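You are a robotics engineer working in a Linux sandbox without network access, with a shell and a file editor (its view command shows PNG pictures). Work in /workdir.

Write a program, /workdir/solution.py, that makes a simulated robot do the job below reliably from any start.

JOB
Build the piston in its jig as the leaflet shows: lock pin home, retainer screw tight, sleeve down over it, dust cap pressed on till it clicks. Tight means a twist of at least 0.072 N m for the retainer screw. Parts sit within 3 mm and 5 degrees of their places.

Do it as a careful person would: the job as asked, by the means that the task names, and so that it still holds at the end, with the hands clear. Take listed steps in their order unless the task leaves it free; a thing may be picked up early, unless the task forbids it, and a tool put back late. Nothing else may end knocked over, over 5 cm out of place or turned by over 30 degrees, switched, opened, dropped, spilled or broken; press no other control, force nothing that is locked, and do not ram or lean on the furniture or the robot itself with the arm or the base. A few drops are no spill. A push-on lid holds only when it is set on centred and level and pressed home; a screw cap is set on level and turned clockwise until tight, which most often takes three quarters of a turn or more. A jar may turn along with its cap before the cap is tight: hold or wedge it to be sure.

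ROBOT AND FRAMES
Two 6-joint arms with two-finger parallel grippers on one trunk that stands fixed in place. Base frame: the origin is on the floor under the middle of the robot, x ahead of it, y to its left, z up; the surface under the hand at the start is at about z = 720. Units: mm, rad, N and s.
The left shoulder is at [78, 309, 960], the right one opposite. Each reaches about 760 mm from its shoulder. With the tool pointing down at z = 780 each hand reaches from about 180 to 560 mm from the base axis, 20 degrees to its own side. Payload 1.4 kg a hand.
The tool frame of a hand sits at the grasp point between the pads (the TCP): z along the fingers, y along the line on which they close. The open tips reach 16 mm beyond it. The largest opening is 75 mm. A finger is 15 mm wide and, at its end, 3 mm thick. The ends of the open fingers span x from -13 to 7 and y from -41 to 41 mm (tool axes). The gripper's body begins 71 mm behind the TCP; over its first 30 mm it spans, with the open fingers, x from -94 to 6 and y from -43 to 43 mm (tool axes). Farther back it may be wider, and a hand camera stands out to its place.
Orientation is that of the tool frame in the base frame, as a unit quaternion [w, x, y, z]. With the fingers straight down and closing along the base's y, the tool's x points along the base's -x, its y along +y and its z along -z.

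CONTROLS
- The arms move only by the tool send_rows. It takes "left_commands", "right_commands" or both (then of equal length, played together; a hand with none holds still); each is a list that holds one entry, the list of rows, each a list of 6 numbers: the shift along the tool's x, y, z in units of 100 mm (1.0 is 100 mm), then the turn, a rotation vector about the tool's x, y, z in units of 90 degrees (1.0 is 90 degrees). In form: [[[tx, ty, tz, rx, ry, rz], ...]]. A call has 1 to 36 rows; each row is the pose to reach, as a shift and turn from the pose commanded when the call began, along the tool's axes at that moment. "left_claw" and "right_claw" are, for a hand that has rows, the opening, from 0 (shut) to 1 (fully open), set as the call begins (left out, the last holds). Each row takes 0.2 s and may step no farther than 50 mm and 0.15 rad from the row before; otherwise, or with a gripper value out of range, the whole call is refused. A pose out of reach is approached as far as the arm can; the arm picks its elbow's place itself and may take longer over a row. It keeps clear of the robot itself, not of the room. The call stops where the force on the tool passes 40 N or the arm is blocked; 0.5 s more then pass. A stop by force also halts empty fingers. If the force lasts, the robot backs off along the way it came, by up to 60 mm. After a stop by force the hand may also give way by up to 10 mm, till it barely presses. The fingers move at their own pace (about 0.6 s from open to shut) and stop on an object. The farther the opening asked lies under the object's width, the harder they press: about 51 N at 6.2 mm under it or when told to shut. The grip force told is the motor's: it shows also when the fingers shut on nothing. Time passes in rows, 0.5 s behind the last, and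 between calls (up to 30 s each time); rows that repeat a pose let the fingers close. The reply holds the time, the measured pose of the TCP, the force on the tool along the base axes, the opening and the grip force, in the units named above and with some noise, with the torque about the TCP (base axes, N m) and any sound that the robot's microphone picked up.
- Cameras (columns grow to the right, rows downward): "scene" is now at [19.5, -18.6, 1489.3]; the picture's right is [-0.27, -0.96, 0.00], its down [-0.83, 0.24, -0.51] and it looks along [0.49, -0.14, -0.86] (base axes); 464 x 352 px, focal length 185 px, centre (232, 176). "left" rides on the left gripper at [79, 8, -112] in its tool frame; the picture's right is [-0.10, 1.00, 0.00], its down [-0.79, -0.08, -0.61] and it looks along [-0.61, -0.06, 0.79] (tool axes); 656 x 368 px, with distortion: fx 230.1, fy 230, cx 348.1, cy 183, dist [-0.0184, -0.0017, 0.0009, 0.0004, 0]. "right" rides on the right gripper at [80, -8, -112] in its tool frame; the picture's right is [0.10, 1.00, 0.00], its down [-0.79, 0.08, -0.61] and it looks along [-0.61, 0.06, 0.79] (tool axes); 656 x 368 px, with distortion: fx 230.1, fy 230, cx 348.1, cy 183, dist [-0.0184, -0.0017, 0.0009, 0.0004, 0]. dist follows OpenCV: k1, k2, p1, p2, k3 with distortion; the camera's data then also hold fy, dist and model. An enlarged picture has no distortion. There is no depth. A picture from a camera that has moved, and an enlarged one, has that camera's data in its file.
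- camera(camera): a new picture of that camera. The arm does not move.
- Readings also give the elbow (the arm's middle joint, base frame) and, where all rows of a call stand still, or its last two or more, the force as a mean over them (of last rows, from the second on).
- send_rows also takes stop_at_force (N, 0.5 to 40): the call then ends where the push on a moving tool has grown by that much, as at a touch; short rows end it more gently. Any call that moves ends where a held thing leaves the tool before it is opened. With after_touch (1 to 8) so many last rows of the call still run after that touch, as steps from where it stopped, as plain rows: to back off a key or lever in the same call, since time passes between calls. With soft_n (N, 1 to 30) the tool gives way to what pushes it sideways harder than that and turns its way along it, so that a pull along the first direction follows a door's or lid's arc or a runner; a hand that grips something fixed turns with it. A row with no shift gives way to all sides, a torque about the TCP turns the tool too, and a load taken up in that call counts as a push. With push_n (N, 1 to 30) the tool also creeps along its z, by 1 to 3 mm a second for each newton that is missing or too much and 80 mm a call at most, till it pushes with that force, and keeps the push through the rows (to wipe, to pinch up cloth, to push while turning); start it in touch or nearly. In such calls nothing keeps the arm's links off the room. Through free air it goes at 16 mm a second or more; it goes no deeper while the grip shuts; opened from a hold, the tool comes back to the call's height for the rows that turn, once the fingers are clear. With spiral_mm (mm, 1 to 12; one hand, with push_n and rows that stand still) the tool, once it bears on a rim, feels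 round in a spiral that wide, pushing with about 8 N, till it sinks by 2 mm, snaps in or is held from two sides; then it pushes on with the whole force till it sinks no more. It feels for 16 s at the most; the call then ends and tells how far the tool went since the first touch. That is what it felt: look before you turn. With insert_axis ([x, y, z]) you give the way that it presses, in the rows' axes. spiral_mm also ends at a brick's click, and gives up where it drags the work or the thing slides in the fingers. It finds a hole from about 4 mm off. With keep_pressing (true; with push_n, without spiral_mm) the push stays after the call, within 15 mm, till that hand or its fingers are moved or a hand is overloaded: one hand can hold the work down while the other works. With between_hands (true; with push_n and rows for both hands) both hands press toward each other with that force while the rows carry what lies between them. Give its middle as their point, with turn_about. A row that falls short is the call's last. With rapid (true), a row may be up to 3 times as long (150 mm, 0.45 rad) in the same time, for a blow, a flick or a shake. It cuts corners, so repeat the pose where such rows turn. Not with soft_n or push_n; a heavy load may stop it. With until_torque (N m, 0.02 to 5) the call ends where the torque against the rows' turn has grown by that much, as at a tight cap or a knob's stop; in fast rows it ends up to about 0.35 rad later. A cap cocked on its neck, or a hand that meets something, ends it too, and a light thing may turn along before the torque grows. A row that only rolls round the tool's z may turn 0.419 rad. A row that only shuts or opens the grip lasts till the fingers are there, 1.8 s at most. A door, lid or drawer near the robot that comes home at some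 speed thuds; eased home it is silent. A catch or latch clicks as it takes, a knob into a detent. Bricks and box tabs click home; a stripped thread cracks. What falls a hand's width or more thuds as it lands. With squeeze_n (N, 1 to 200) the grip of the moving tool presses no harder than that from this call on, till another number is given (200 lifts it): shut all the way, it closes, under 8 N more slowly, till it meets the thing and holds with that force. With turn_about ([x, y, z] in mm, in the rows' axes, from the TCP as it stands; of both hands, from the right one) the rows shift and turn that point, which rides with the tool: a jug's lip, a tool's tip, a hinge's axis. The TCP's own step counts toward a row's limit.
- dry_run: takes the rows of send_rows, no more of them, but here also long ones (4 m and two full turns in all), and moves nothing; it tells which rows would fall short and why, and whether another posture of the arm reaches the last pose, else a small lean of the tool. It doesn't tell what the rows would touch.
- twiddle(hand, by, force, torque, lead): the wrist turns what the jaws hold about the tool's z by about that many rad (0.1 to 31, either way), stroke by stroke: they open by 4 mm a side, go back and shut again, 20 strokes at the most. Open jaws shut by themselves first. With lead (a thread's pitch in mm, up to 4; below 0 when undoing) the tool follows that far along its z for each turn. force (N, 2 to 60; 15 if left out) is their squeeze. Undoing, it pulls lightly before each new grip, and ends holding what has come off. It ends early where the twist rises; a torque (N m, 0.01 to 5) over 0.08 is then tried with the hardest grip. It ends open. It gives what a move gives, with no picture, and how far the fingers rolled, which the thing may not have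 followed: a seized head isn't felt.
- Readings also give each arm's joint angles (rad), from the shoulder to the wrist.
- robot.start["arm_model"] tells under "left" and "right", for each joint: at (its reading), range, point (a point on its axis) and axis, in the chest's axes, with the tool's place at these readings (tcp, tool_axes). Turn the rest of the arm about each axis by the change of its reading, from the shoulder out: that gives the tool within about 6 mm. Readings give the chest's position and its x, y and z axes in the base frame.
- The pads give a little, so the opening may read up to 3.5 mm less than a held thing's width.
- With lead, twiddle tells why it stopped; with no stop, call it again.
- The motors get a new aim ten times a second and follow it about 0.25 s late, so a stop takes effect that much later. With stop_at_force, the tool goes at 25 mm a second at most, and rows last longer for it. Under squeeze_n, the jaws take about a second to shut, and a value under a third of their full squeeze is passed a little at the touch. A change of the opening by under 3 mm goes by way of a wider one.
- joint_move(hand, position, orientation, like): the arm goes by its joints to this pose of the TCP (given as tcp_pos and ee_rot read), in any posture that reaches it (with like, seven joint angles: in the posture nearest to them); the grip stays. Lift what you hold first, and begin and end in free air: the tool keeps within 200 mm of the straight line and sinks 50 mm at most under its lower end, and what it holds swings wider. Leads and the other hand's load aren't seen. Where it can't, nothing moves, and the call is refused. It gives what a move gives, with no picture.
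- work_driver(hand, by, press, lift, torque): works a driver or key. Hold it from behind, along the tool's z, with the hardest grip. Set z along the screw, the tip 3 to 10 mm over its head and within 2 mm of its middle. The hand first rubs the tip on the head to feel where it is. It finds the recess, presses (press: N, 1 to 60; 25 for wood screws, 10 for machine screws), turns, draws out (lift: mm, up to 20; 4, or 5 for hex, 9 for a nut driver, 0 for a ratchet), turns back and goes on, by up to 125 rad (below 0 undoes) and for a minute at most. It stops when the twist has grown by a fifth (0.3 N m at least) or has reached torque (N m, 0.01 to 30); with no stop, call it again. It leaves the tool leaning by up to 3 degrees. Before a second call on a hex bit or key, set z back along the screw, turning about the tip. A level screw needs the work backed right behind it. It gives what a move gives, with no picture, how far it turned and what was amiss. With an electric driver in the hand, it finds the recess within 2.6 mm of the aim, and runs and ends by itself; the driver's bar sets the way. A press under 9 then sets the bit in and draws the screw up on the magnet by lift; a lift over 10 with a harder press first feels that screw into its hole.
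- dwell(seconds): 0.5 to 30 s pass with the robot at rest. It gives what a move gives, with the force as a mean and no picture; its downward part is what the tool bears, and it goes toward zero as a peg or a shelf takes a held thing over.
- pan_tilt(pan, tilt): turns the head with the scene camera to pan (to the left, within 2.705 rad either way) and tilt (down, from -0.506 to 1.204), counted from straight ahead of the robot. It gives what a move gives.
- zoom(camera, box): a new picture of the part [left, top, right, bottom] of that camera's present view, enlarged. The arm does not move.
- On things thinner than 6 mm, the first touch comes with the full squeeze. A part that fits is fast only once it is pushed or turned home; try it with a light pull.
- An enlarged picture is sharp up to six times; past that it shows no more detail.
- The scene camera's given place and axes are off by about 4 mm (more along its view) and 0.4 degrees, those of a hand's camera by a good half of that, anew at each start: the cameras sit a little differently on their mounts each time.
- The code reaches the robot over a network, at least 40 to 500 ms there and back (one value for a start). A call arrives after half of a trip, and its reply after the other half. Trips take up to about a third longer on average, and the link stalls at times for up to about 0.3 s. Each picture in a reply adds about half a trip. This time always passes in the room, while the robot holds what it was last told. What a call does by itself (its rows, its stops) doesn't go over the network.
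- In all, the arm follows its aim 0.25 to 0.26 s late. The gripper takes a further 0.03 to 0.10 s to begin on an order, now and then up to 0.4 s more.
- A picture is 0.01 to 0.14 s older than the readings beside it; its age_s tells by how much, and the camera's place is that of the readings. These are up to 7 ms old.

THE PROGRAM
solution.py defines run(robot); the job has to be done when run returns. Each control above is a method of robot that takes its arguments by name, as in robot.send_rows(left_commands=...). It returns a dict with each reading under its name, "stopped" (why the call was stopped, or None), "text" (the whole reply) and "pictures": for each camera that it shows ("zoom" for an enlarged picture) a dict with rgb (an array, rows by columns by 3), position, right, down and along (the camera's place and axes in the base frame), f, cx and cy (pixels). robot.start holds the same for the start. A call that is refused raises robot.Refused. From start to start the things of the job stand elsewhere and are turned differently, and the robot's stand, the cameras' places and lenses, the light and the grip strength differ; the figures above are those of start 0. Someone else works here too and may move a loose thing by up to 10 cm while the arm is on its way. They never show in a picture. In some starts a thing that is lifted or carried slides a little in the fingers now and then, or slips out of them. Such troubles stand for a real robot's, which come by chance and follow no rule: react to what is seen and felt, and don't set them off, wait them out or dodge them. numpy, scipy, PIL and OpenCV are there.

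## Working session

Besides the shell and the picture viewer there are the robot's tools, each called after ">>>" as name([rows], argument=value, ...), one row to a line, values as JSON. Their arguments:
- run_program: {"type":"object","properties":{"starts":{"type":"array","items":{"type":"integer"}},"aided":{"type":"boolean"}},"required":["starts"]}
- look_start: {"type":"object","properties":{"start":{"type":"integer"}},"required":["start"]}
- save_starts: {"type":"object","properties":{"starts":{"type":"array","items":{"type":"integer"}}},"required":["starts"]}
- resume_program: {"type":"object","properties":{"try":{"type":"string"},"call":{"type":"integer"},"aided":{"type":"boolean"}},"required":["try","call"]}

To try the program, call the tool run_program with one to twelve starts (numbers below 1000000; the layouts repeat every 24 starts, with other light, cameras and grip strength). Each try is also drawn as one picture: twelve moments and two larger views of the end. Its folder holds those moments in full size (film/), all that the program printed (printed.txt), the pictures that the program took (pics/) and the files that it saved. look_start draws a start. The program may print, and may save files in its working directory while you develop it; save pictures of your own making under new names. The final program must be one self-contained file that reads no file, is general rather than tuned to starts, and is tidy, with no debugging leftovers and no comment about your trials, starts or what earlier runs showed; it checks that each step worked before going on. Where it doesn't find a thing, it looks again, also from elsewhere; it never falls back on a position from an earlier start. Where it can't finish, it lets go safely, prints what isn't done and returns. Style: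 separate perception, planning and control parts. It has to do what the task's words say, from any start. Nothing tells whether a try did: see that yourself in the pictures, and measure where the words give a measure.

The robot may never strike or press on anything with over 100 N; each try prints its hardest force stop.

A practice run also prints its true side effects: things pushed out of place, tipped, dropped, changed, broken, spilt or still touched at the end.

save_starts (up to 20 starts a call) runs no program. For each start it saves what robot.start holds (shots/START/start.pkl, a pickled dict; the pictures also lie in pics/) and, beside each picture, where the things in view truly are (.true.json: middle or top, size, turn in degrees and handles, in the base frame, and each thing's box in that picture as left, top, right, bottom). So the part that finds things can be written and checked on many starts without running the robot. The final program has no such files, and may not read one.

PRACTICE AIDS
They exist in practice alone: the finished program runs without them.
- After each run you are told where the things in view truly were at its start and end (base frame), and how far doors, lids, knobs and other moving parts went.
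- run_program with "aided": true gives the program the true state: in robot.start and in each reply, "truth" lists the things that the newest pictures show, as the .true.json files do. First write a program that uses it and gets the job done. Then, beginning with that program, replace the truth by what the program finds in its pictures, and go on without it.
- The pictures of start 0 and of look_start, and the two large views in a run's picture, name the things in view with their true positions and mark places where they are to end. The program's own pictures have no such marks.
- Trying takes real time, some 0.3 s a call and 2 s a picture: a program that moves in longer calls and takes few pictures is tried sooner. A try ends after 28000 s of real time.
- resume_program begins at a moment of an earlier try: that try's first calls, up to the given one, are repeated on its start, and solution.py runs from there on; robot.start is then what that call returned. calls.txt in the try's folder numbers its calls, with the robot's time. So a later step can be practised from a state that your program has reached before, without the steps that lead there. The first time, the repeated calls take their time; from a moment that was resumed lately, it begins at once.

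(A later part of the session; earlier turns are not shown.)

```bash
cd /workdir; cat src/50_arm.py
```

```text
# ======================================================================================================
# Control
# ======================================================================================================

OPEN = 75.0


def camera_pose(picture):
    axes = np.transpose([picture[key] for key in ("right", "down", "along")])
    return frame(Rotation.from_matrix(axes).as_matrix(), picture["position"])


class Arm:
    """An arm and its gripper. It keeps track of what was commanded, and allows for the joints' friction and droop."""

    BAND = np.array([0.22, 1.3, 0.7, 0.75, 0.65, 0.7]) * DEG
    RUN_UP = np.array([0.55, 0.7, 0.7, 1.0, 1.0, 1.0]) * DEG
    JITTER = np.array([0.07, 0.13, 0.13, 0.17, 0.17, 0.08]) * DEG
    SHAKE = np.array([0, 0, 0, 1.6, 1.6, 2.0]) * DEG
    STIFFNESS = np.array([80, 80, 80, 5, 5, 5]) * 1e3

    def __init__(self, robot, side):
        start = robot.start
        self.robot, self.side = robot, side
        chest = frame(np.transpose(start["chest axes"]), start["chest position"])
        self.kinematics = Kinematics(start["arm_model"][side], chest)
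        self.lens = {key: start["pictures"][side][key] for key in ("f", "cx", "cy")}
        self.lens["size"] = np.array(start["pictures"][side]["rgb"].shape[1::-1])
        self.droop, self.band, self.play = np.zeros(6), self.BAND.copy(), np.zeros(6)
        self.aim = None
        self.load, self.grip = None, None
        self.clicked = False
        self.reserved = []
        self.other = None
        self.given_mount = inv(self.read(start)) @ camera_pose(start["pictures"][side])
        self.model = ArmModel(self.kinematics, self.given_mount)

    def read(self, reply):
        """Takes in the readings of a reply; gives the tool's pose as read."""
        w, *xyz = reply[self.side + "_ee_rot"]
        T = frame(Rotation.from_quat([*xyz, w]).as_matrix(), reply[self.side + "_tcp_pos"])
        self.q = self.kinematics.nearest(self.kinematics.from_readings(reply[self.side + "_joint angles"]), T)
        self.width = reply[self.side + "_gripper_width"]
        self.force = np.array(reply[self.side + "_force"])
        self.moment = np.array(reply[self.side + "_moment"])
        self.clicked |= any(sound in str(reply.get("heard")) for sound in ("snap", "click"))
        return T

    def read_camera(self, picture):
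        """The camera's place in a picture shows whether the arm has crept since the last readings."""
        self.q = self.kinematics.nearest(self.q, camera_pose(picture) @ inv(self.given_mount))

    @property
    def is_empty(self):
        return self.width < 2

    @property
    def posture(self):
        """The joints' angles behind the play of their gears."""
        return self.q - self.play

    @property
    def tool(self):
        return self.model.tool(self.posture)

    @property
    def camera(self):
        return self.tool @ self.model.mount

    def reach_for(self, T):
        q = self.model.solve(T)
        if (self.kinematics.slack(q) < -0.02).any():
            raise Trouble(f"the {self.side} arm cannot reach there")
        return q

    def jump(self, q):
        """Goes to a posture by the robot's own joint move, which also makes the command known again."""
        T = self.kinematics.pose(q + self.droop)
        x, y, z, w = Rotation.from_matrix(T[:3, :3]).as_quat()
        before = self.q
        self.read(self.robot.joint_move(hand=self.side, position=T[:3, 3].tolist(), orientation=[w, x, y, z],
                                        like=self.kinematics.to_readings(q + self.droop)))
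        self.aim = q + self.droop
        self.play = np.clip(self.play + self.q - before, -self.model.SLACK, self.model.SLACK)

    def send(self, aims, opening=None, **options):
        """Commands the postures, one a row. Raises Trouble if the robot stops the call or the load is lost."""
        rows = [self.aim]
        for aim in aims:
            step = untwist(inv(self.kinematics.pose(rows[-1])) @ self.kinematics.pose(aim))
            rows += list(np.linspace(rows[-1], aim, int(max(norm(step[:3]) / 46, norm(step[3:]) / 0.135)) + 2)[1:])
        if opening is not None:
            options[self.side + "_claw"] = float(np.clip(opening / OPEN, 0, 1))
        for chunk in np.array_split(np.array(rows[1:]), (len(rows) + 34) // 36):
            steps = untwist(inv(self.kinematics.pose(self.aim)) @ self.kinematics.pose(chunk))
            commands = [(steps / np.repeat([100, np.pi / 2], 3)).tolist()]
            reply = self.robot.send_rows(**{self.side + "_commands": commands}, **options)
            q = self.q
            for self.aim in chunk:
                moved = np.clip(q, self.aim - self.droop - self.band, self.aim - self.droop + self.band)
                q, self.play = moved, np.clip(self.play + moved - q, -self.model.SLACK, self.model.SLACK)
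            self.read(reply)
            cut_short = reply["stopped"] or "out of reach" in reply["text"] and "out of reach"
            if cut_short:
                self.start_afresh(reply)
            if self.load and self.is_empty:
                raise Trouble(f"the {self.load} slipped out of the fingers")
            if cut_short:
                raise Stopped(f"the {self.side} arm was stopped: {cut_short}")

    def start_afresh(self, reply):
        """After a stop the robot has changed the commands of both arms; this makes them known again."""
        self.other.read(reply)
        for arm, q in ((self, self.q), (self.other, self.other.q)):
            arm.aim = q
            with contextlib.suppress(self.robot.Refused):
                arm.jump(q)

    def aim_for(self, q, ways):
        """The command under which joints that come along these ways end at q; a way of 0 leaves a joint stuck."""
        return q + self.droop + ways * (self.band + self.model.SLACK) + (ways == 0) * self.play

    def strain(self, q, point, force):
        """By how much the joints give way when a point of the tool presses with that force."""
        return force @ self.kinematics.jacobian(q, point)[:3] / self.STIFFNESS

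    def note_lag(self, goal, ways):
        """Learns droop and friction from where joints that came along these ways through free air have stopped."""
        lag = (goal - self.posture) * (ways != 0)
        lag *= np.where(abs(lag) > 2.5 * self.JITTER, 0.8, 0.45)
        band = np.clip(self.band + 0.4 * ways * lag, 0.5 * self.BAND, 1.8 * self.BAND)
        self.droop, self.band = self.droop + lag - ways * (band - self.band), band
        strain = self.aim - self.q
        self.droop = np.clip(self.droop, strain - 1.5 * self.band, strain + 1.5 * self.band)

    def follow(self, postures, speed=200.0, free=True, press=np.zeros(3), **options):
        """Moves through the postures at about that speed (mm/s), easing in and out; gives the joints' last ways.

        free says that it touches nothing; press is a force that the fingertips keep up on the way.
        """
        path = np.vstack([self.posture, postures])
        legs = np.diff(path, axis=0)
        lengths = norm(legs * LEVERS, axis=1) + 1e-6
        along = np.r_[0, np.cumsum(lengths)]
        t = np.linspace(0, 1, int(along[-1] / (0.2 * speed) * 1.25) + 4)[1:]
        stations = along[-1] * (t - 0.1 * np.sin(2 * np.pi * t))
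        leg = np.minimum(np.searchsorted(along, stations) - 1, len(legs) - 1)
        rows = path[leg] + legs[leg] * ((stations - along[leg]) / lengths[leg])[:, None]
        ways = np.sign(legs) * (abs(legs) * len(legs) > 0.6 * self.JITTER + 0.1 * DEG)
        strain = np.array([self.strain(q, 14 * Z, press) for q in rows]) if press.any() else 0
        self.send(self.aim_for(rows, ways[leg]) + strain, **options)
        if free:
            self.note_lag(path[-1], (abs(legs[-1]) * len(legs) > self.RUN_UP) * ways[-1])
        return ways[-1]

    def line(self, T, speed=60.0, free=True, **options):
        """Moves the tool straight to a pose."""
        start = self.tool
        poses = between(start, T, int(norm(T[:3, 3] - start[:3, 3]) / 15) + 1)[1:]
        self.follow(self.reach_for(poses), speed, free, **options)

    def nudge(self, steps, ways):
        """Sets single joints anew: each backs off and creeps along its way to its goal, while the others stick."""
        ways = ways * (steps != 0)
        goal = self.posture + steps
        back = ways * np.maximum(self.RUN_UP + 2 * self.model.SLACK, ways * steps)
        aims = [self.aim_for(goal - back, -ways)] * 2 + list(self.aim_for(np.linspace(goal - back, goal, 7), ways))
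        self.send(aims)
        self.note_lag(goal, ways)

    def lead_joint(self, point, way):
        """The joint that alone carries a point of the tool most nearly along a way, and its turn for each mm of it."""
        J = self.kinematics.jacobian(self.posture, point)[:3]
        lead = np.argmax(abs(way @ unit(J.T).T) * (norm(J, axis=0) > 120) + [0, 0.05, 0, 0, 0, 0])
        return lead, 1 / (way @ J[:, lead])

    def miss(self, T, point, way, gap, tolerance):
        """How far the tool is from standing a gap before the pose T on the lead joint's arc, and each joint's effect.

        Both count in units of the tolerance, which is a distance and an angle.
        """
        lead, rate = self.lead_joint(point, way)
        now = self.model.tool(self.posture + np.eye(6)[lead] * rate * gap)
        J = self.kinematics.jacobian(self.posture, point)
        miss = np.r_[place(T, point) - place(now, point), rotation_vector(T[:3, :3] @ now[:3, :3].T)]
        weights = np.diag(1 / np.repeat(tolerance, 3))
        weights[:3, :3] -= np.outer(unit(J[:3, lead]), unit(J[:3, lead])) * (1 / tolerance[0] - 0.3)
        return weights @ miss, weights @ J

    def line_up(self, T, point, way, gap, tolerance, content=1.0, tries=10):
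        """Sets the tool so that one joint alone can carry it into the pose T. Gives whether it had to move."""
        for attempt in range(tries):
            miss, J = self.miss(T, point, way, gap, tolerance)
            if max(norm(miss[:3]), norm(miss[3:])) < (1 + 0.06 * attempt if attempt else content):
                return attempt > 0
            if norm(miss[:3]) * tolerance[0] > 5 or norm(miss[3:]) * tolerance[1] > 2 * DEG:
                lead, rate = self.lead_joint(point, way)
                self.line(self.model.tool(self.reach_for(T) - np.eye(6)[lead] * rate * gap))
            else:
                along = way @ unit(self.kinematics.jacobian(self.posture, point)[:3].T).T
                self.nudge(best_steps(J, miss, self.JITTER), np.where(abs(along) > 0.25, np.sign(along), 1))
        return True

    def advance(self, T, point, way, beyond=0.0, free=False):
        """Turns the lead joint alone, until a point of the tool is as far along the way as T has it, or beyond."""
        lead, rate = self.lead_joint(point, way)
        steps = np.eye(6)[lead] * rate * (self.behind(T, point, way) + beyond)
        goal = self.posture + steps
        self.send(self.aim_for(np.linspace(self.posture, goal, 7), np.sign(steps)))
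        if free:
            self.note_lag(goal, np.sign(steps))

    def lean(self, T, point, force, shake=False, rows=5):
        """Goes for the pose T and, where a point of the tool is held up, presses there with that force and no other."""
        goal = self.reach_for(T)
        strain = self.strain(self.posture, point, force)
        ways = np.clip((goal - self.posture + strain) / (0.25 * DEG), -1, 1)
        aim = self.aim_for(goal, ways) + strain
        phases = np.arange(8)[:, None] * np.pi / 2 + [0, 0, 0, 0, 1.6, 0.8]
        self.send([*np.linspace(self.aim, aim, rows + 1)[1:], *(aim + self.SHAKE * np.sin(phases))[:8 * shake], aim])

    def feed(self, T, point, way, limit, stride=9.0, enough=1.0, until_click=False):
        """Works a point of the tool along a way to the pose T. Where it sticks, it is pressed and urged onto the axis."""
        least, level, aside = self.behind(T, point, way), 0, np.zeros(3)
        forces = [0, 1.2, 2, 2, *np.geomspace(3, limit, 2 + round(limit / 5)), limit]
        for _ in range(45):
            if least < enough or level == len(forces) or until_click and self.clicked:
                break
            force = min(forces[level], limit)
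            try:
                self.lean(shift(-way * max(least - (4 if level else stride), -1)) @ T, point, force * way + aside, level > 1)
            except Stopped:
                break
            off = place(T, point) - place(self.tool, point)
            gain = least - way @ off
            if gain > 1.5 or way @ off < enough:
                least, level, aside = way @ off, max(level - (gain > 7), 0), 0.3 * aside
            else:
                level += 1
                aside = aside + 0.3 * (off - way * (way @ off)) * (level > 1)
                aside *= min(1, 0.8 * max(force, 1) / max(norm(aside), 1e-6))

    def twist_felt(self, point, ways):
        """The twist about the upright through a point of the tool that the joints bear beyond their friction (N m)."""
        J = self.kinematics.jacobian(self.posture, point)[[0, 1, 2, 5]] / self.STIFFNESS / self.JITTER
        return np.linalg.lstsq(J.T, (self.aim - self.q - self.droop - ways * self.band) / self.JITTER, rcond=None)[0][3] / 1000

    def behind(self, T, point, way):
        return way @ (place(T, point) - place(self.tool, point))

    def relax(self, **options):
        """Takes the strain out of the joints where they stand."""
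        self.send(np.linspace(self.aim, self.q + self.droop, 4)[1:], **options)

    def set_jaws(self, opening, **options):
        self.send([self.q + self.droop] * 7, opening, **options)


def best_steps(J, miss, jitter):
    """The turns of at most four joints that are expected to leave the least of a miss."""
    best, least = None, np.inf
    for count in (1, 2, 3, 4):
        for chosen in map(list, itertools.combinations(range(6), count)):
            steps = np.zeros(6)
            steps[chosen] = np.linalg.lstsq(J[:, chosen], miss, rcond=None)[0]
            left = np.sum((miss - J @ steps) ** 2) + np.sum((J * jitter)[:, chosen] ** 2)
            if left < least:
                best, least = steps, left
    return best
```

```bash
cd /workdir; cat src/23_parts.py src/21_things.py
```

```text
class Kind:
    """What is known beforehand of a thing: its shape, its telling colour and the ways it can lie on the table."""

    def __init__(self, shape, colour, rests=(HERE,), turns=1, least=0.3):
        self.shape, self.colour, self.rests, self.least = shape, colour, rests, least
        self.turns = turns
        low, high = shape.skin.min(0), shape.skin.max(0)
        self.middle = (low + high) / 2
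        self.stable = [rest for rest in rests if place(rest, shape.skin)[:, 2].min() < 2][:2]
        self.radius = norm(shape.skin - self.middle, axis=1).max()

    def lying(self, rest, spot, headings):
        """Poses of the thing in that rest, with its middle over the spot."""
        middle = place(rest, self.middle) * [1, 1, 0]
        return shift([spot[0], spot[1], TABLE]) @ spin(Z, np.asarray(headings, float)) @ shift(-middle) @ rest

    def headings(self, rest):
        """The headings that have to be tried to find it in that rest; turns is its symmetry, 0 for a round thing."""
        if abs(rest[2, 2]) < 0.99:
            return np.arange(24) * np.pi / 12
        return np.arange(-180, 180, 8 * self.turns) * DEG / self.turns if self.turns else np.zeros(1)


def on_side(height, rise, roll=0.0):
    return shift(height * Z) @ spin(Y, (90 - rise) * DEG) @ spin(Z, roll * DEG)


KINDS = {
    "jig": Kind(jig_shape(), "orange", least=0.4),
    "stand": Kind(stand_shape(), "dark", turns=2),
    "driver": Kind(driver_shape(), "yellow", [shift(18 * Z)], turns=2, least=0.2),
    "board": Kind(board_shape(), "white", turns=2),
    "fork": Kind(fork_shape(), "dark", turns=4),
    "rest": Kind(rest_shape(), "dark", turns=2),
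    "cap": Kind(cap_shape(), "red", turns=0),
    "sleeve": Kind(sleeve_shape(), "dark", turns=0, least=0.22),
    "seal": Kind(seal_shape(), "brown", [shift(22 * Z), HERE], turns=0),
    "retainer": Kind(retainer_shape(), "grey", [shift(21 * Z), HERE], turns=0),
    "pin": Kind(pin_shape(), "red", [on_side(11.2, -6)], turns=0, least=0.2),
    "rod": Kind(rod_shape(), "metal", [on_side(23.5, 4.5, 90), on_side(22.8, 15), on_side(23.2, 9, 45),
                                       on_side(23.2, 9, -45)], turns=2, least=0.2),
    "screw": Kind(screw_shape(), "metal", [shift(11.7 * Z), on_side(4.35, 10)], turns=0, least=0.15),
}


CORNERS = np.array([[-5.8, 0, 16], [6.6, 0, 16]])


def by_corner(low, tilts=range(-20, 51, 5), depth=6.2):
    """Grasps from above on an upright round thing, with the fingers' lowest corner at the height low."""
    tilts = np.array(tilts) * DEG
    aside = np.maximum(0.5, depth * (1 - abs(tilts) / (45 * DEG))) * np.where(tilts < 0, 1, -1)
    corner = CORNERS[(tilts >= 0).astype(int)]
    return shift(np.outer(aside, X) + low * Z) @ leaning(0, tilts) @ shift(-corner)


def by_pad(height, pad, tilts):
    """Grasps that put a point of the pads on the thing's axis at that height."""
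    return shift(height * Z) @ leaning(0, np.array(tilts) * DEG) @ shift(-np.array(pad, float))


def by_ends(height, away):
    """Grasps with the jaws along the thing's axis and the fingertips so far away from it."""
    return shift(height * Z) @ spin(X, np.array([-90, 90]) * DEG) @ shift([-0.4, 0, -16 - away])


def by_tips(height, facing):
    """Poses of shut fingers whose foremost corner bears on the middle of a thing's end."""
    tilt, roll = grid(np.arange(0, 61, 10) * DEG, np.arange(0, 360, 30) * DEG)
    turned = spin(Y, tilt) @ spin(Z, roll)
    corners = np.array(list(itertools.product((-5.3, 6.1), (-2, 2), [16])))
    weights = np.exp(2 * place(turned, corners)[..., 2])
    return shift(height * Z) @ facing @ turned @ shift(-weights @ corners / weights.sum(1, keepdims=True))


class Hold:
    """One way to hold a part: the tool's poses in the part's frame, turned about its axis; alike ones share a key."""

    def __init__(self, width, grasps, turns=range(0, 360, 10), round_part=True, seats=True, leeway=3.0):
        self.width, self.seats, self.leeway = width, seats, leeway
        index, turns = grid(np.arange(len(grasps)), np.array(turns))
        self.grasps = spin(Z, turns * DEG) @ grasps[index]
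        self.alike = index * 360 + (0 if round_part else turns % 180)

    def least_alike(self, cost):
        """For each grasp, the least cost among the grasps that differ from it only by the part's symmetry."""
        least = np.empty_like(cost)
        for key in np.unique(self.alike):
            least[..., self.alike == key] = cost[..., self.alike == key].min(-1, keepdims=True)
        return least


class Part:
    """How a thing is held, and how it goes into its seat on the thing named on.

    tip is the point that goes in first, entry how far before the seat that happens, short how far before the seat
    the fingers let go, tolerance how exactly the tip has to be aimed (mm, degrees), and force how hard it may be pushed.
    ledge is the height over the seat of what lies under the fingertips, and back the place of the end that is pushed.
    """

    def __init__(self, name, holds, on, seat, tip, entry, short=0.0, tolerance=(0.55, 1.4), force=4.0, squeeze=200,
                 ledge=-99.0, back=None):
        self.name, self.holds, self.on, self.seat = name, holds, on, seat
        self.tip, self.entry, self.short, self.tolerance = tip * Z, entry, short, np.multiply(tolerance, [1, DEG])
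        self.force, self.squeeze, self.ledge = force, squeeze, ledge
        self.slack = 1.5 + entry / 30
        self.inward = Z if tip > 0 else -Z
        self.shown = (back or 0.0) * Z
        self.push = back and Hold(0.0, by_tips(back, HERE if tip > 0 else DOWN), range(0, 360, 20))

    def before(self, seat, distance):
        return seat @ shift(-distance * self.inward)

    def let_go_at(self, grip):
        """How far before the seat the fingers have to let go, with the part held like that."""
        return max(self.short, self.ledge + 0.5 - place(inv(grip), CORNERS)[:, 2].min())


ALL_ROUND = range(-180, 180, 10)
SIDEWAYS = [*range(-140, -44, 10), *range(49, 141, 7)]
ROD_HOLDS = [Hold(47.1, by_pad(3.5, (1, 0, 9), [*range(-130, -39, 10), *range(0, 137, 8)]), round_part=False),
             Hold(12.2, by_pad(-46.4, (0, 0, 4), ALL_ROUND), (90, 270), False, False),
             Hold(39.2, by_pad(-46.4, (0.5, 0, 11), ALL_ROUND), (0, 180), False, False),
             Hold(7.1, by_ends(3.55, 12), round_part=False, seats=False)]
PIN_HOLDS = [Hold(22.5, by_pad(-13.5, (0.5, 0, 10.5), SIDEWAYS)), Hold(23.3, by_ends(-11.65, 5.8), seats=False)]
SCREW_HOLDS = [Hold(8.8, by_corner(-2.0), leeway=1.4)]
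TURNING = by_corner(0.0, range(5, 56, 5), 5.0)
PARTS = {part.name: part for part in (
    Part("rod", ROD_HOLDS, "jig", shift(80 * Z), -66.0, 66.0, short=4.0, tolerance=(0.8, 0.9), force=8),
    Part("pin", PIN_HOLDS, "jig", shift([-30.84, 0, 33.5]) @ ALONG_X, 57.0, 57.0, short=22.0, tolerance=(0.65, 1.4),
         force=6, back=-23.3),
    Part("seal", [Hold(48.6, by_corner(1.0), leeway=1.7)], "rod", shift(7.0 * Z), 0.0, 4.9, squeeze=25),
    Part("retainer", [Hold(44.2, by_corner(3.0), leeway=1.3)], "seal", shift(2.35 * Z), 0.0, 4.55, squeeze=25, ledge=4.55),
    Part("screw", SCREW_HOLDS, "retainer", shift(7.8 * Z), -11.4, 11.4, short=6.0, tolerance=(0.7, 2.0), squeeze=25,
         ledge=0.0),
    Part("sleeve", [Hold(59.2, by_corner(38.0))], "seal", shift(-29.3 * Z), 0.0, 36.4, tolerance=(0.55, 1.0), force=20),
    Part("cap", [Hold(21.8, by_corner(9.0), leeway=2.0)], "sleeve", shift(47.4 * Z), 0.0, 4.8, short=2.5,
         tolerance=(0.65, 1.5), back=19.0),
)}


class Bench:
    """Where the things are believed to be."""

    def __init__(self):
        self.poses = {}
        self.mounted = ["jig"]
        self.shapes = {name: kind.shape for name, kind in KINDS.items()}

    def add(self, name, shape, T):
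        self.shapes[name], self.poses[name] = shape, T

    def middle(self, name):
        return place(self.poses[name], KINDS[name].middle)

    def seat(self, part):
        return (self.poses[part.on] if part.on in self.mounted else self.seat(PARTS[part.on])) @ part.seat

    def misfit(self, part):
        """How far a part lies before its seat, how far beside the seat's axis, and how much it leans."""
        if part.name not in self.poses:
            return np.full(3, np.inf)
        T = inv(self.seat(part)) @ self.poses[part.name]
        return np.array([-T[:3, 3] @ part.inward, norm(T[:2, 3]), angle_between(T[:3, 2], Z)])

    def has_entered(self, part):
        return (self.misfit(part) < [part.entry - 1, 3.5, 8 * DEG]).all()

    def is_home(self, part):
        return (abs(self.misfit(part)) < [1.2, 2.5, 4 * DEG]).all()

    def mount(self, part):
        """Notes that a part sits level in its seat."""
        seat = self.seat(part)
        T = inv(seat) @ self.poses[part.name]
        self.poses[part.name] = seat @ shift(T[:3, 3] * [1, 1, 0]) @ spin(Z, bearing(T[:3, 0]))
        self.mounted.append(part.name)

    def things(self, but=()):
        return [(self.shapes[name], T) for name, T in self.poses.items() if name not in but]

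    def prisms(self, but=()):
        return [prism.moved(T) for shape, T in self.things(but) for prism in shape.prisms]

    def turn_board(self):
        """The board looks alike from both ends; what stands on its pedestals tells them apart."""
        for name, x in PEDESTALS.items():
            if name in self.poses and "board" in self.poses:
                if norm(place(inv(self.poses["board"]), self.poses[name][:3, 3]) - [-x, 0, 22]) < 8:
                    self.poses["board"] = self.poses["board"] @ spin(Z, np.pi)
TABLE = 720.0
PEDESTALS = {"seal": -25.0, "retainer": 55.0}


def jig_shape():
    """From the foot of the post; the pin's hole faces -x and the slot runs along y."""
    s = Shape(3.0)
    s.block([-62.5, -65.5, 0], [50.6, 65.5, 10.1], "orange", 6, (0.3, 0, 1))
    s.block([-30.84, -34.96, 10.1], [30.84, 34.96, 57.7], "blue")
    for x in (-59.8, -48):
        s.line([x, -33, 10.1], [x, 33, 10.1])
    for y in (-33, 33):
        s.line([-59.8, y, 10.1], [-48, y, 10.1])
    for radius in (9.17, 5.36):
        s.circle(radius, -30.84, 1.5, shift(33.5 * Z) @ ALONG_X)
    s.drum(23.75, 57.7, 80, rims=(0, 0))
    for middle, z in itertools.product((0, np.pi), (57.7, 80)):
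        s.circle(23.75, z, arc=(middle - 1.15, middle + 1.15))
    for x in (-7.74, 7.74):
        s.line([x, -19, 80], [x, 19, 80])
    return s


def rod_shape(disc=23.55, thick=7.0, boss=8.4, top=11.9, drop=46.4, eye=19.6, half=6.1, race=13.2, hub=8.2,
              bore=6.0, wide=9.9, narrow=5.7, bend=8.0, web=4.1, tap=2.9):
    """From the underside of the disc, z toward the boss, x along the eye's bore."""
    s = Shape()
    s.drum(disc, 0, thick, "metal", bore=8)
    s.drum(boss, thick, top, rims=(0.5, 1))
    s.circle(tap, top)
    E = shift(-drop * Z) @ ALONG_X
    s.drum(eye, -half, half, "metal", T=E, bore=6)
    for x in (-half, half):
        for radius, weight in ((race, 1), (hub, 1), (bore, 0.5)):
            s.circle(radius, x, weight, E)
    side = [(wide, 0), (wide, -bend), (narrow, 18.5 - drop)]
    for x, y in itertools.product((-web, web), (-1, 1)):
        for (y0, z0), (y1, z1) in zip(side, side[1:]):
            s.line([x, y * y0, z0], [x, y * y1, z1])
    s.hulls.append(Hull([[x, y * w, z] for x in (-web, web) for y in (-1, 1) for w, z in side]))
    s.prisms.append(Prism(shift(-14 * Z), [web, wide, 14]))
    return s


def pin_shape(shaft=5.15, length=57.0, point=4.15, knob=11.25, back=23.3, chamfer=1.5, face=10.0):
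    """From the knob's shoulder, z toward the point."""
    s = Shape(1.6)
    s.drum(shaft, 0, length - 1.2, "metal", rims=(0.5, 0))
    s.circle(point, length)
    s.drum(knob, chamfer - back, -chamfer, "red", rims=(0.6, 0.6))
    s.circle(face, -back)
    s.circle(face, 0)
    return s


def seal_shape(outer=24.3, inner=22.75, height=6.9, hole=9.2, floor=2.35, foot=24.3):
    s = Shape()
    s.drum(outer, 0, height, "brown", rims=(0, 1), opaque=False)
    s.circle(foot, 0)
    s.circle(inner, height, 0.5)
    s.circle(hole, floor)
    s.hulls.append(Hull(np.vstack([ring(outer, 0, 24), ring(outer, floor, 24)])))
    s.paint("brown", np.vstack([ring(r, floor, 16) for r in (13, 19)]))
    return s


def retainer_shape(radius=22.1, low=0.65, high=7.25, top=7.8, groove=12.95, hole=3.75):
    s = Shape()
    s.drum(radius, low, high, "grey", bore=5)
    s.circle(groove, top, 0.7)
    s.circle(hole, top, 2)
    return s


def screw_shape(shank=2.42, length=11.4, head=4.4, rim=3.0, crown=3.64, top=3.95, recess=2.8):
    """From the underside of the head, z toward the recess."""
    s = Shape(0.7)
    s.drum(shank, -length, 0, "metal", rims=(1, 0))
    s.drum(head, 0, rim, "metal")
    s.circle(crown, top, 0.5)
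    s.circle(recess, top, 0.5)
    return s


def sleeve_shape(body=27.8, flange=29.6, height=52.2, under=48.7, mouth=27.1):
    s = Shape(2.5)
    s.drum(body, 0, under, "dark", rims=(1, 0), bore=25)
    s.drum(flange, under, height, rims=(0.5, 1))
    s.circle(mouth, height)
    return s


def cap_shape(brim=29.9, under=4.8, upper=6.4, knob=10.9, shoulder=17.2, crown=9.35, top=19.0, plug=24.5):
    s = Shape()
    s.drum(plug, 0, under, rims=(0.5, 0))
    s.drum(brim, under, upper, "red", bore=10)
    s.drum(knob, upper, shoulder, "red", rims=(0.5, 0.7))
    s.circle(crown, top, 0.5)
    return s


def board_shape(long=95.0, wide=45.0, thick=12.0):
    s = Shape(5.0)
    s.block([-long, -wide, 0], [long, wide, thick], "white", 6, (0.3, 0, 1))
    s.prisms += [Prism(shift([x, 0, 16]), [17, 17, 5], 17) for x in PEDESTALS.values()]
    return s


def stand_shape(deep=35.0, wide=52.5, height=70.0):
    """The block that holds the driver."""
    s = Shape(4.0)
    s.block([-deep, -wide, 0], [deep, wide, height], "dark", weights=(1, 0.6, 1))
    return s


def fork_shape(half=36.0, thick=5.5, post=17.2, height=75.0):
    s = Shape(4.0)
    s.block([-half, -half, 0], [half, half, thick], "dark", 2, (1, 0, 0.6))
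    s.drum(post, thick, height, "dark", rims=(0.3, 0.6))
    return s


def rest_shape(long=41.0, wide=22.0, thick=3.0):
    s = Shape(4.0)
    s.block([-long, -wide, 0], [long, wide, thick], "dark", 2, (1, 0, 0.6))
    s.prisms.append(Prism(shift(8 * Z), [long - 5, 14, 8]))
    return s


def driver_shape(deep=21.0, wide=21.0, low=99.5, top=208.0, fillet=7.3, panel=12.6, panel_low=114.3, panel_top=177.6,
                 nose=14.1, chin=82.1, neck=74.0, collar=6.8, bit=3.2, taper=6.0):
    """From the point of the bit, z up the body; the way bar runs along x."""
    s = Shape(2.5)
    inner = np.array(list(itertools.product((fillet - deep, deep - fillet), (fillet - wide, wide - fillet),
                                            (low + fillet, top - fillet))))
    ball = unit(list(itertools.product((0, 0.45, 1), repeat=3))[1:]) * fillet
    s.hulls.append(Hull(np.vstack([c + ball * np.sign(c - inner.mean(0)) for c in inner]), 0.1))
    for a, b in itertools.combinations(inner, 2):
        if np.count_nonzero(a - b) == 1:
            s.walls.append((fillet, spaced(0, norm(b - a), s.gap), frame(turn_between(Z, unit(b - a)), a)))
    s.prisms += [Prism(shift((low + top) / 2 * Z), [deep, wide, (top - low) / 2], fillet),
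                 Prism(shift(90 * Z), [27, 4, 5])]
    s.paint("yellow", [[x * deep, y, z] for x in (-1, 1) for y in (-12, 0, 12) for z in spaced(low, top, 15)])
    s.paint("yellow", [[x, y * wide, z] for x in (-15, 15) for y in (-1, 1) for z in spaced(low, top, 15)])
    s.skin = np.array([[x * deep, y * wide, z] for x in (-1, 1) for y in (-1, 1) for z in np.linspace(low, top, 6)])
    for y in (-wide, wide):
        corners = [[-panel, y, panel_low], [panel, y, panel_low], [panel, y, panel_top], [-panel, y, panel_top]]
        for a, b in zip(corners, np.roll(corners, 1, 0)):
            s.line(a, b, 1.5)
    s.drum(nose, chin, low, rims=(0.3, 0))
    s.hulls.append(Hull(np.vstack([ring(nose, chin, 16), ring(collar, neck, 16)])))
    s.circle(collar, neck, 0.5)
    s.drum(bit, taper, neck, rims=(0, 0))
    s.skin = np.vstack([s.skin, [0, 0, 0]])
    return s


@functools.lru_cache(None)
def hand_shape(opening):
    """The fingers and the gripper's body in the tool's frame; the fingers' straight side faces the hand's camera."""
    s = Shape(1.5)
    front, back, tip, knee = 6.6, -5.8, 16.0, -10.7
    for side in (-1, 1):
        def at(x, out, z):
            return [x, side * (opening / 2 + out), z]

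        s.line(at(front, 0.3, tip), at(front, 2.3, tip), 3)
        s.line(at(front - 1.5, 0, tip), at(back + 1, 0, tip), 2)
        s.line(at(back - 2, 0, tip - 2), at(-45, 1, -33))
        s.line(at(front, 2.8, tip - 1), at(front, 7.5, knee))
        s.line(at(front, 7.5, knee), at(front, 19.9, -40))
        end = ((front, tip, 2.6), (back, tip, 2.6), (-28, knee, 3), (front, knee, 7.5))
        root = ((front, knee, 7.5), (-28, knee, 3), (-80, -62, 12), (front, -40, 19.9), (front, -71, 27))
        s.hulls.append(Hull([at(x, out, z) for x, z, wide in end for out in (0, wide)]))
        s.hulls.append(Hull([at(x, out, z) for x, z, wide in root for out in (1, wide)]))
    s.hulls.append(Hull(list(itertools.product((-94, 6), (-43, 43), (-71, -101)))))
    s.skin = s.edge_rows[:, :3]
    return s
```

```bash
cd /workdir; cat src/60_cell.py src/61_handling.py src/62_fitting.py
```

```text
class Cell:
    """The robot at its bench: what it knows, and the moves that all steps share."""

    def __init__(self, robot):
        self.bench = Bench()
        self.arms = [Arm(robot, side) for side in ("left", "right")]
        self.arms[0].other, self.arms[1].other = self.arms[::-1]
        self.eyes = Eyes(robot, self.bench, self.arms)
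        self.planner = Planner(self.bench, self.arms)
        self.grasps = GraspPlanner(self.planner)

    def parking(self, arm):
        return arm.kinematics.solve(shift([250, np.copysign(450, arm.kinematics.base[1]), 990]) @ DOWN)

    def go(self, arm, q, speed=220.0):
        if norm((q - arm.posture) * LEVERS) > 3:
            arm.follow(self.planner.route(arm, q), speed)

    def park(self, arm):
        if norm((self.parking(arm) - arm.posture) * LEVERS) > 40:
            self.go(arm, self.parking(arm), 260)

    def park_both(self):
        for arm in sorted(self.arms, key=lambda arm: -arm.tool[2, 3]):
            self.park(arm)

    def watch(self, arm, target, but):
        """Brings a hand to where it sees the target; gives a list with that hand, or an empty one."""
        q = self.planner.lookout(arm, target, but)
        if q is None:
            return []
        self.go(arm, q)
        return [arm]

    def wake(self):
        """Finds the things, and learns where the hands truly are."""
        for arm in self.arms:
            arm.jump(self.parking(arm))
            if arm.width < OPEN - 1:
                arm.set_jaws(OPEN)
            self.eyes.fit_mount(arm)
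        for pan in (0.0, -0.15, 0.15):
            self.eyes.face_bench(pan)
            self.eyes.survey(KINDS)
            if all(name in self.bench.poses for name in ("jig", "driver")):
                break
        if "jig" not in self.bench.poses:
            raise Trouble("the jig is not to be found")
        jig = self.bench.poses["jig"]
        self.bench.poses["jig"] = shift([*jig[:2, 3], TABLE]) @ spin(Z, bearing(jig[:3, 0]))
        for arm in self.arms:
            self.calibrate(arm)
            self.park(arm)

    def calibrate(self, arm, count=8):
        """Shows the jig to a hand's camera from postures that differ as much as they can."""
        target = place(self.bench.poses["jig"], 45 * Z)
        sights = arm.model.sights
        for _ in range(3 * count):
            if len(sights) >= count:
                return
            first = len(sights) < 2
            q, eyes = self.planner.viewpoints(arm, target, (250, 330) if first else (190, 280), 58 if first else 40, but=["jig"])
            way = unit(eyes - target)
            q = q[(way[:, 2] > 0.35) & (way[:, 2] < 0.9) & (way[:, 0] < 0.3)]
            apart = norm((q[:, None] - ([s[0] for s in sights] or [arm.posture])) * [1.5, 1, 1, 1, 1, 0.6], axis=2).min(1)
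            order = np.argsort(-apart if sights else apart)
            with contextlib.suppress(Trouble):
                if len(order):
                    arm.follow(self.planner.route(arm, q[self.planner.random.choice(order[:4])], 55 if first else 30), 260)
                    self.eyes.sight_jig(arm, (45, 28, 20, 14)[min(len(sights), 3)])
        raise Trouble(f"the {arm.side} camera does not make out the jig")

    def search(self, name):
        """Looks for a loose thing with the head's camera, then with the hands', first where the head cannot see."""
        self.park_both()
        view = self.eyes.survey([name])
        x, y = grid(*(np.arange(low, high, 20.0) for low, high in AREA.T))
        spots = np.c_[x, y, np.full(len(x), TABLE + 8)]
        near = norm(spots[:, None] - spots[::3], axis=2) < 90
        chance = np.where(view.screened(spots), 10.0, 1.0)
        chance *= np.min([prism.distance(spots) for prism in self.bench.prisms()], 0) > 0
        for refuted, point in self.eyes.refuted[-1:]:
            chance *= 1 + 9 * (refuted == name) * (norm(spots - point, axis=1) < 180)
        for _ in range(12):
            if name in self.bench.poses:
                return
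            around = near[:, (chance @ near).argmax()]
            target = np.average(spots[around], 0, chance[around] + 1e-9)
            chance[around] *= 0.5
            arm, q = self.planner.overlook(target)
            if arm:
                self.park(arm.other)
                self.go(arm, q)
                view = self.eyes.look(arm, target, 130)
                self.eyes.pick_out(view, [name])
                chance[view.inside(view.project(spots), 30) & ~view.screened(spots) & (norm(spots - target, axis=1) < 150)] *= 0.05
        if name not in self.bench.poses:
            raise Trouble(f"the {name} is not to be found")
class Handling:
    """Picks parts up and lays them down."""

    SIGHT = 50.0

    def __init__(self, cell):
        self.cell, self.bench, self.eyes, self.planner = cell, cell.bench, cell.eyes, cell.planner
        self.origin = None

    def fetch(self, part):
        """Ends with the part in a hand that can seat it; gives that hand's move."""
        for _ in range(6):
            move = self.approach(part)
            self.pick_up(move)
            if move.seats:
                return move
            self.lay_down(move.arm, move.goal, move.opening)
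        raise Trouble(f"the {part.name} does not come to lie so that it can be taken")

    def approach(self, part):
        """Chooses a move and looks at its part from above, until the look bears the choice out."""
        for _ in range(5):
            if part.name not in self.bench.poses:
                self.cell.search(part.name)
            move = self.cell.grasps.choose(part)
            arm, name = move.arm, move.part.name
            believed = self.bench.poses[name] @ move.grasp
            self.cell.park(arm.other)
            if arm.width < OPEN - 1:
                arm.set_jaws(OPEN)
            above = arm.model.solve(np.array([raised(believed, h) for h in self.SIGHT + np.arange(0, 50, 15)]))
            self.cell.go(arm, above[np.minimum(self.planner.clearance(arm, above), 10).argmax()])
            if not self.eyes.examine(arm, name):
                self.eyes.refute(name)
                self.cell.search(name)
                continue
            change = untwist(inv(believed) @ self.bench.poses[name] @ move.grasp)
            if norm(change[:3]) < 12 and norm(change[3:]) < 6 * DEG:
                return move
        raise Trouble(f"the {part.name} is not to be found")

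    def pick_up(self, move):
        arm, name, tips = move.arm, move.part.name, 12 * Z
        arm.line(raised(self.bench.poses[name] @ move.grasp, GraspPlanner.LIFT), opening=move.opening)
        arm.line(raised(self.bench.poses[name] @ move.grasp, 12), 40)
        self.eyes.examine(arm, name, 5.0)
        T = self.bench.poses[name] @ move.grasp
        way = unit(T[:3, 3] - raised(T, 1)[:3, 3])
        for attempt in range(5):
            if attempt:
                arm.line(raised(T, 16), 40)
            arm.line(raised(T, 1), 30)
            if arm.behind(T, tips, way) > 1:
                arm.advance(T, tips, way, -0.3)
            if norm(place(arm.tool, tips) - place(T, tips)) < move.hold.leeway * (1 + 0.15 * attempt):
                break
        arm.set_jaws(0, squeeze_n=move.part.squeeze)
        if not -4.5 < arm.width - move.hold.width < 2.5:
            self.let_go(arm, move.opening)
            raise Trouble(f"the fingers did not shut on the {name} as they should")
        self.origin = self.bench.poses.pop(name)
        grip = inv(arm.tool) @ self.origin
        arm.load, arm.grip = name, shift(-place(grip @ move.grasp, tips) * Y) @ grip
        arm.line(shift(GraspPlanner.LIFT * Z) @ arm.tool, 40, False)
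        self.eyes.check_grip(arm)

    def let_go(self, arm, opening):
        """Opens the fingers and draws them away from what they held."""
        arm.relax()
        if arm.load:
            self.bench.poses[arm.load] = arm.tool @ arm.grip
        arm.load = None
        arm.set_jaws(opening)
        arm.line(raised(arm.tool, GraspPlanner.LIFT + 10), 40, False)

    def lay_down(self, arm, goal, opening):
        name = arm.load
        self.cell.go(arm, arm.reach_for(shift(GraspPlanner.LIFT * Z) @ goal @ inv(arm.grip)), 150)
        self.eyes.check_grip(arm)
        arm.line(shift(-Z) @ goal @ inv(arm.grip), 30, False)
        self.let_go(arm, opening)
        self.bench.poses[name] = goal

    def free_hands(self):
        """Puts back what a hand holds, and draws the hands away from the things; gives where a lost part fell."""
        fell = None
        for arm in self.cell.arms:
            arm.reserved = []
            if arm.load and arm.is_empty:
                fell = place(arm.tool @ arm.grip, KINDS[arm.load].middle)
                self.eyes.refuted.append((arm.load, fell))
                arm.load = None
            if arm.load and self.planner.clearance(arm, arm.posture)[0] > -1:
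                self.lay_down(arm, self.origin, arm.width + 12)
            elif arm.load or self.planner.clearance(arm, arm.posture)[0] < 5:
                self.let_go(arm, arm.width + 12 * bool(arm.load or not arm.is_empty))
        return fell
class Insertion:
    """Sets the part that a hand holds into its seat, up to where the fingers have to let go."""

    GAP = 5.5

    def __init__(self, cell, move):
        self.cell, self.arm, self.part = cell, move.arm, move.part
        self.turn = inv(cell.bench.seat(move.part)) @ move.goal
        self.way = move.goal[:3, :3] @ move.part.inward
        self.observers = []

    def tool_at(self, distance):
        return self.part.before(self.cell.bench.seat(self.part) @ self.turn, distance) @ inv(self.arm.grip)

    @property
    def tip(self):
        return place(self.arm.grip, self.part.tip)

    @property
    def short(self):
        return self.part.let_go_at(self.arm.grip)

    @property
    def left(self):
        """How far the part still has to go."""
        return self.arm.behind(self.tool_at(0), self.tip, self.way)

    def has_entered(self):
        off = place(self.tool_at(0), self.tip) - place(self.arm.tool, self.tip)
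        return self.left < max(self.part.entry - 2, min(self.short + 1.2, self.part.entry - 0.3)) and norm(np.cross(off, self.way)) < 6

    def measure(self):
        self.cell.eyes.measure(self.arm, self.observers, self.part)

    def carry_out(self):
        """Gives the hands that then see the part."""
        cell, arm, part = self.cell, self.arm, self.part
        if not self.has_entered():
            cell.go(arm, arm.reach_for(self.tool_at(part.entry + 14)), 150)
        arm.reserved = [arm.reach_for(self.tool_at(part.short))]
        self.observers = cell.watch(arm.other, place(self.tool_at(part.entry + 3), self.tip), [part.on])
        arm.reserved = []
        for _ in range(7):
            if not self.has_entered():
                self.enter()
            if self.has_entered():
                arm.feed(self.tool_at(self.short), self.tip, self.way, part.force)
                arm.relax()
                self.measure()
                if self.left < self.short + part.slack:
                    return [arm, *self.observers]
            self.withdraw()
        raise Trouble(f"the {part.name} does not go in")

    def enter(self):
        arm, part = self.arm, self.part
        for content in (1, 1.4, 1.8, 2.2):
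            self.measure()
            if not arm.line_up(self.tool_at(max(part.entry - 0.7, self.short)), self.tip, self.way, self.GAP, part.tolerance, content):
                break
        for beyond in (1.0, 3.0):
            if not self.has_entered():
                arm.advance(self.tool_at(max(part.entry - 4, self.short)), self.tip, self.way, beyond)

    def withdraw(self):
        arm, part = self.arm, self.part
        if self.left < part.entry - 4:
            arm.feed(self.tool_at(part.entry - 4), self.tip, -self.way, part.force, enough=3.0)
        arm.relax()
        arm.line(self.tool_at(part.entry + self.GAP + 4), 30, False)


def push_home(cell, part, limit, until_click):
    """Pushes a part into its seat with shut fingers; gives the hand that did it."""
    now = cell.bench.poses[part.name]
    seat = now @ shift(part.inward * cell.bench.misfit(part)[0])
    move = cell.grasps.choose_push(part, seat)
    arm, way, tips = move.arm, seat[:3, :3] @ part.inward, place(inv(move.grasp), part.shown)
    cell.park(arm.other)
    arm.set_jaws(0, squeeze_n=25)
    cell.go(arm, arm.reach_for(part.before(now, 12) @ move.grasp), 150)
    cell.eyes.set_true(arm)
    arm.line_up(now @ move.grasp, tips, way, 8, (1.2, 2 * DEG))
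    arm.feed(part.before(seat, -8 if until_click else -3) @ move.grasp, tips, way, limit, 6.0, until_click=until_click)
    arm.relax()
    arm.line(part.before(seat, 25) @ move.grasp, 40, False)
    return arm


class Tightening:
    """Turns the screw home with the fingertips, stroke by stroke; they slide on its head before harm is done."""

    SQUEEZE, OPENING, RISE = 25, 21.0, 0.1

    def __init__(self, cell):
        self.cell = cell
        self.seat = shift(cell.bench.seat(PARTS["screw"])[:3, 3])
        self.arm, long = cell.grasps.choose_stroke(self.seat, cell.arms, 14)
        short = cell.grasps.choose_stroke(self.seat, [self.arm], 5)[1]
        self.long, self.short = inv(self.seat) @ long, inv(self.seat) @ short
        self.drift = np.zeros(3)

    def carry_out(self):
        """Gives the hand, once two strokes in a row have met a twist well over that of the free thread."""
        cell, arm = self.cell, self.arm
        cell.park(arm.other)
        arm.set_jaws(self.OPENING)
        cell.go(arm, arm.reach_for(shift(25 * Z) @ self.seat @ self.long[0]), 150)
        stroke, free, tight = self.long, [0.05], 0
        arm.line(shift(7 * Z) @ self.seat @ stroke[0], 40)
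        for _ in range(45):
            self.seat, height = cell.eyes.gauge_screw([arm])
            twist_met = self.turn(stroke)
            log('stroke', len(stroke), 'height %.2f' % height, 'twist', twist_met, 'seat', place(inv(cell.bench.poses['jig']), self.seat[:3, 3]))
            if twist_met is not None:
                tight = tight + 1 if twist_met > np.median(free) + self.RISE else 0
                free += [twist_met] * (not tight)
            if tight >= 2 and height < 1.2:
                arm.line(shift(30 * Z) @ arm.tool, 40, False)
                return arm
            stroke = self.short if height < 0.6 or tight or twist_met is None else self.long
            self.hover_to(self.seat @ stroke[0])
        raise Trouble("the screw does not come tight")

    def hover_to(self, T):
        """Takes the open fingers round the screw's head to just over a pose."""
        now, axis = self.arm.tool, self.seat[:3, 3]
        poses = between(now, T, 12)
        tips = place(inv(T), axis)
        poses[:, :3, 3] = axis + 5 * Z - poses[:, :3, :3] @ tips
        self.arm.follow(self.arm.reach_for(poses), 280)

    def turn(self, stroke):
        """One stroke; gives the twist at its end, or None if the fingers got no hold on the head or slid off it."""
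        arm, poses = self.arm, self.seat @ stroke
        tips = place(inv(poses[0]), self.seat[:3, 3])
        arm.line_up(poses[0], tips, -Z, 4, (1.2, 3 * DEG))
        arm.advance(poses[0], tips, -Z, 0.8)
        log('  grip at', (place(arm.tool, tips) - self.seat[:3, 3]) @ np.c_[unit(arm.tool[:3, 0] * [1, 1, 0]), arm.tool[:3, 1], Z])
        arm.set_jaws(0, squeeze_n=self.SQUEEZE)
        twist_met = None
        if arm.width > 7.0:
            with contextlib.suppress(Trouble):
                share = np.arange(len(poses))[:, None] / (len(self.long) - 1)
                ways = arm.follow(arm.reach_for(shift(-share * self.drift) @ poses), 220, False, press=-2 * Z)
                self.drift += 0.5 * (place(arm.tool, tips) - self.seat[:3, 3]) * [1, 1, 0] * (stroke is self.long)
                twist_met = -arm.twist_felt(tips, ways) if arm.width > 6.0 else None
                log('  end Mz %.3f' % (arm.moment + np.cross(-arm.tool[:3, :3] @ tips / 1000, arm.force))[2], 'F', arm.force, 'w', arm.width, 'off', place(arm.tool, tips) - self.seat[:3, 3], 'turn', rotation_vector(arm.tool[:3, :3] @ poses[-1][:3, :3].T) / DEG)
        arm.set_jaws(self.OPENING)
        return twist_met
```

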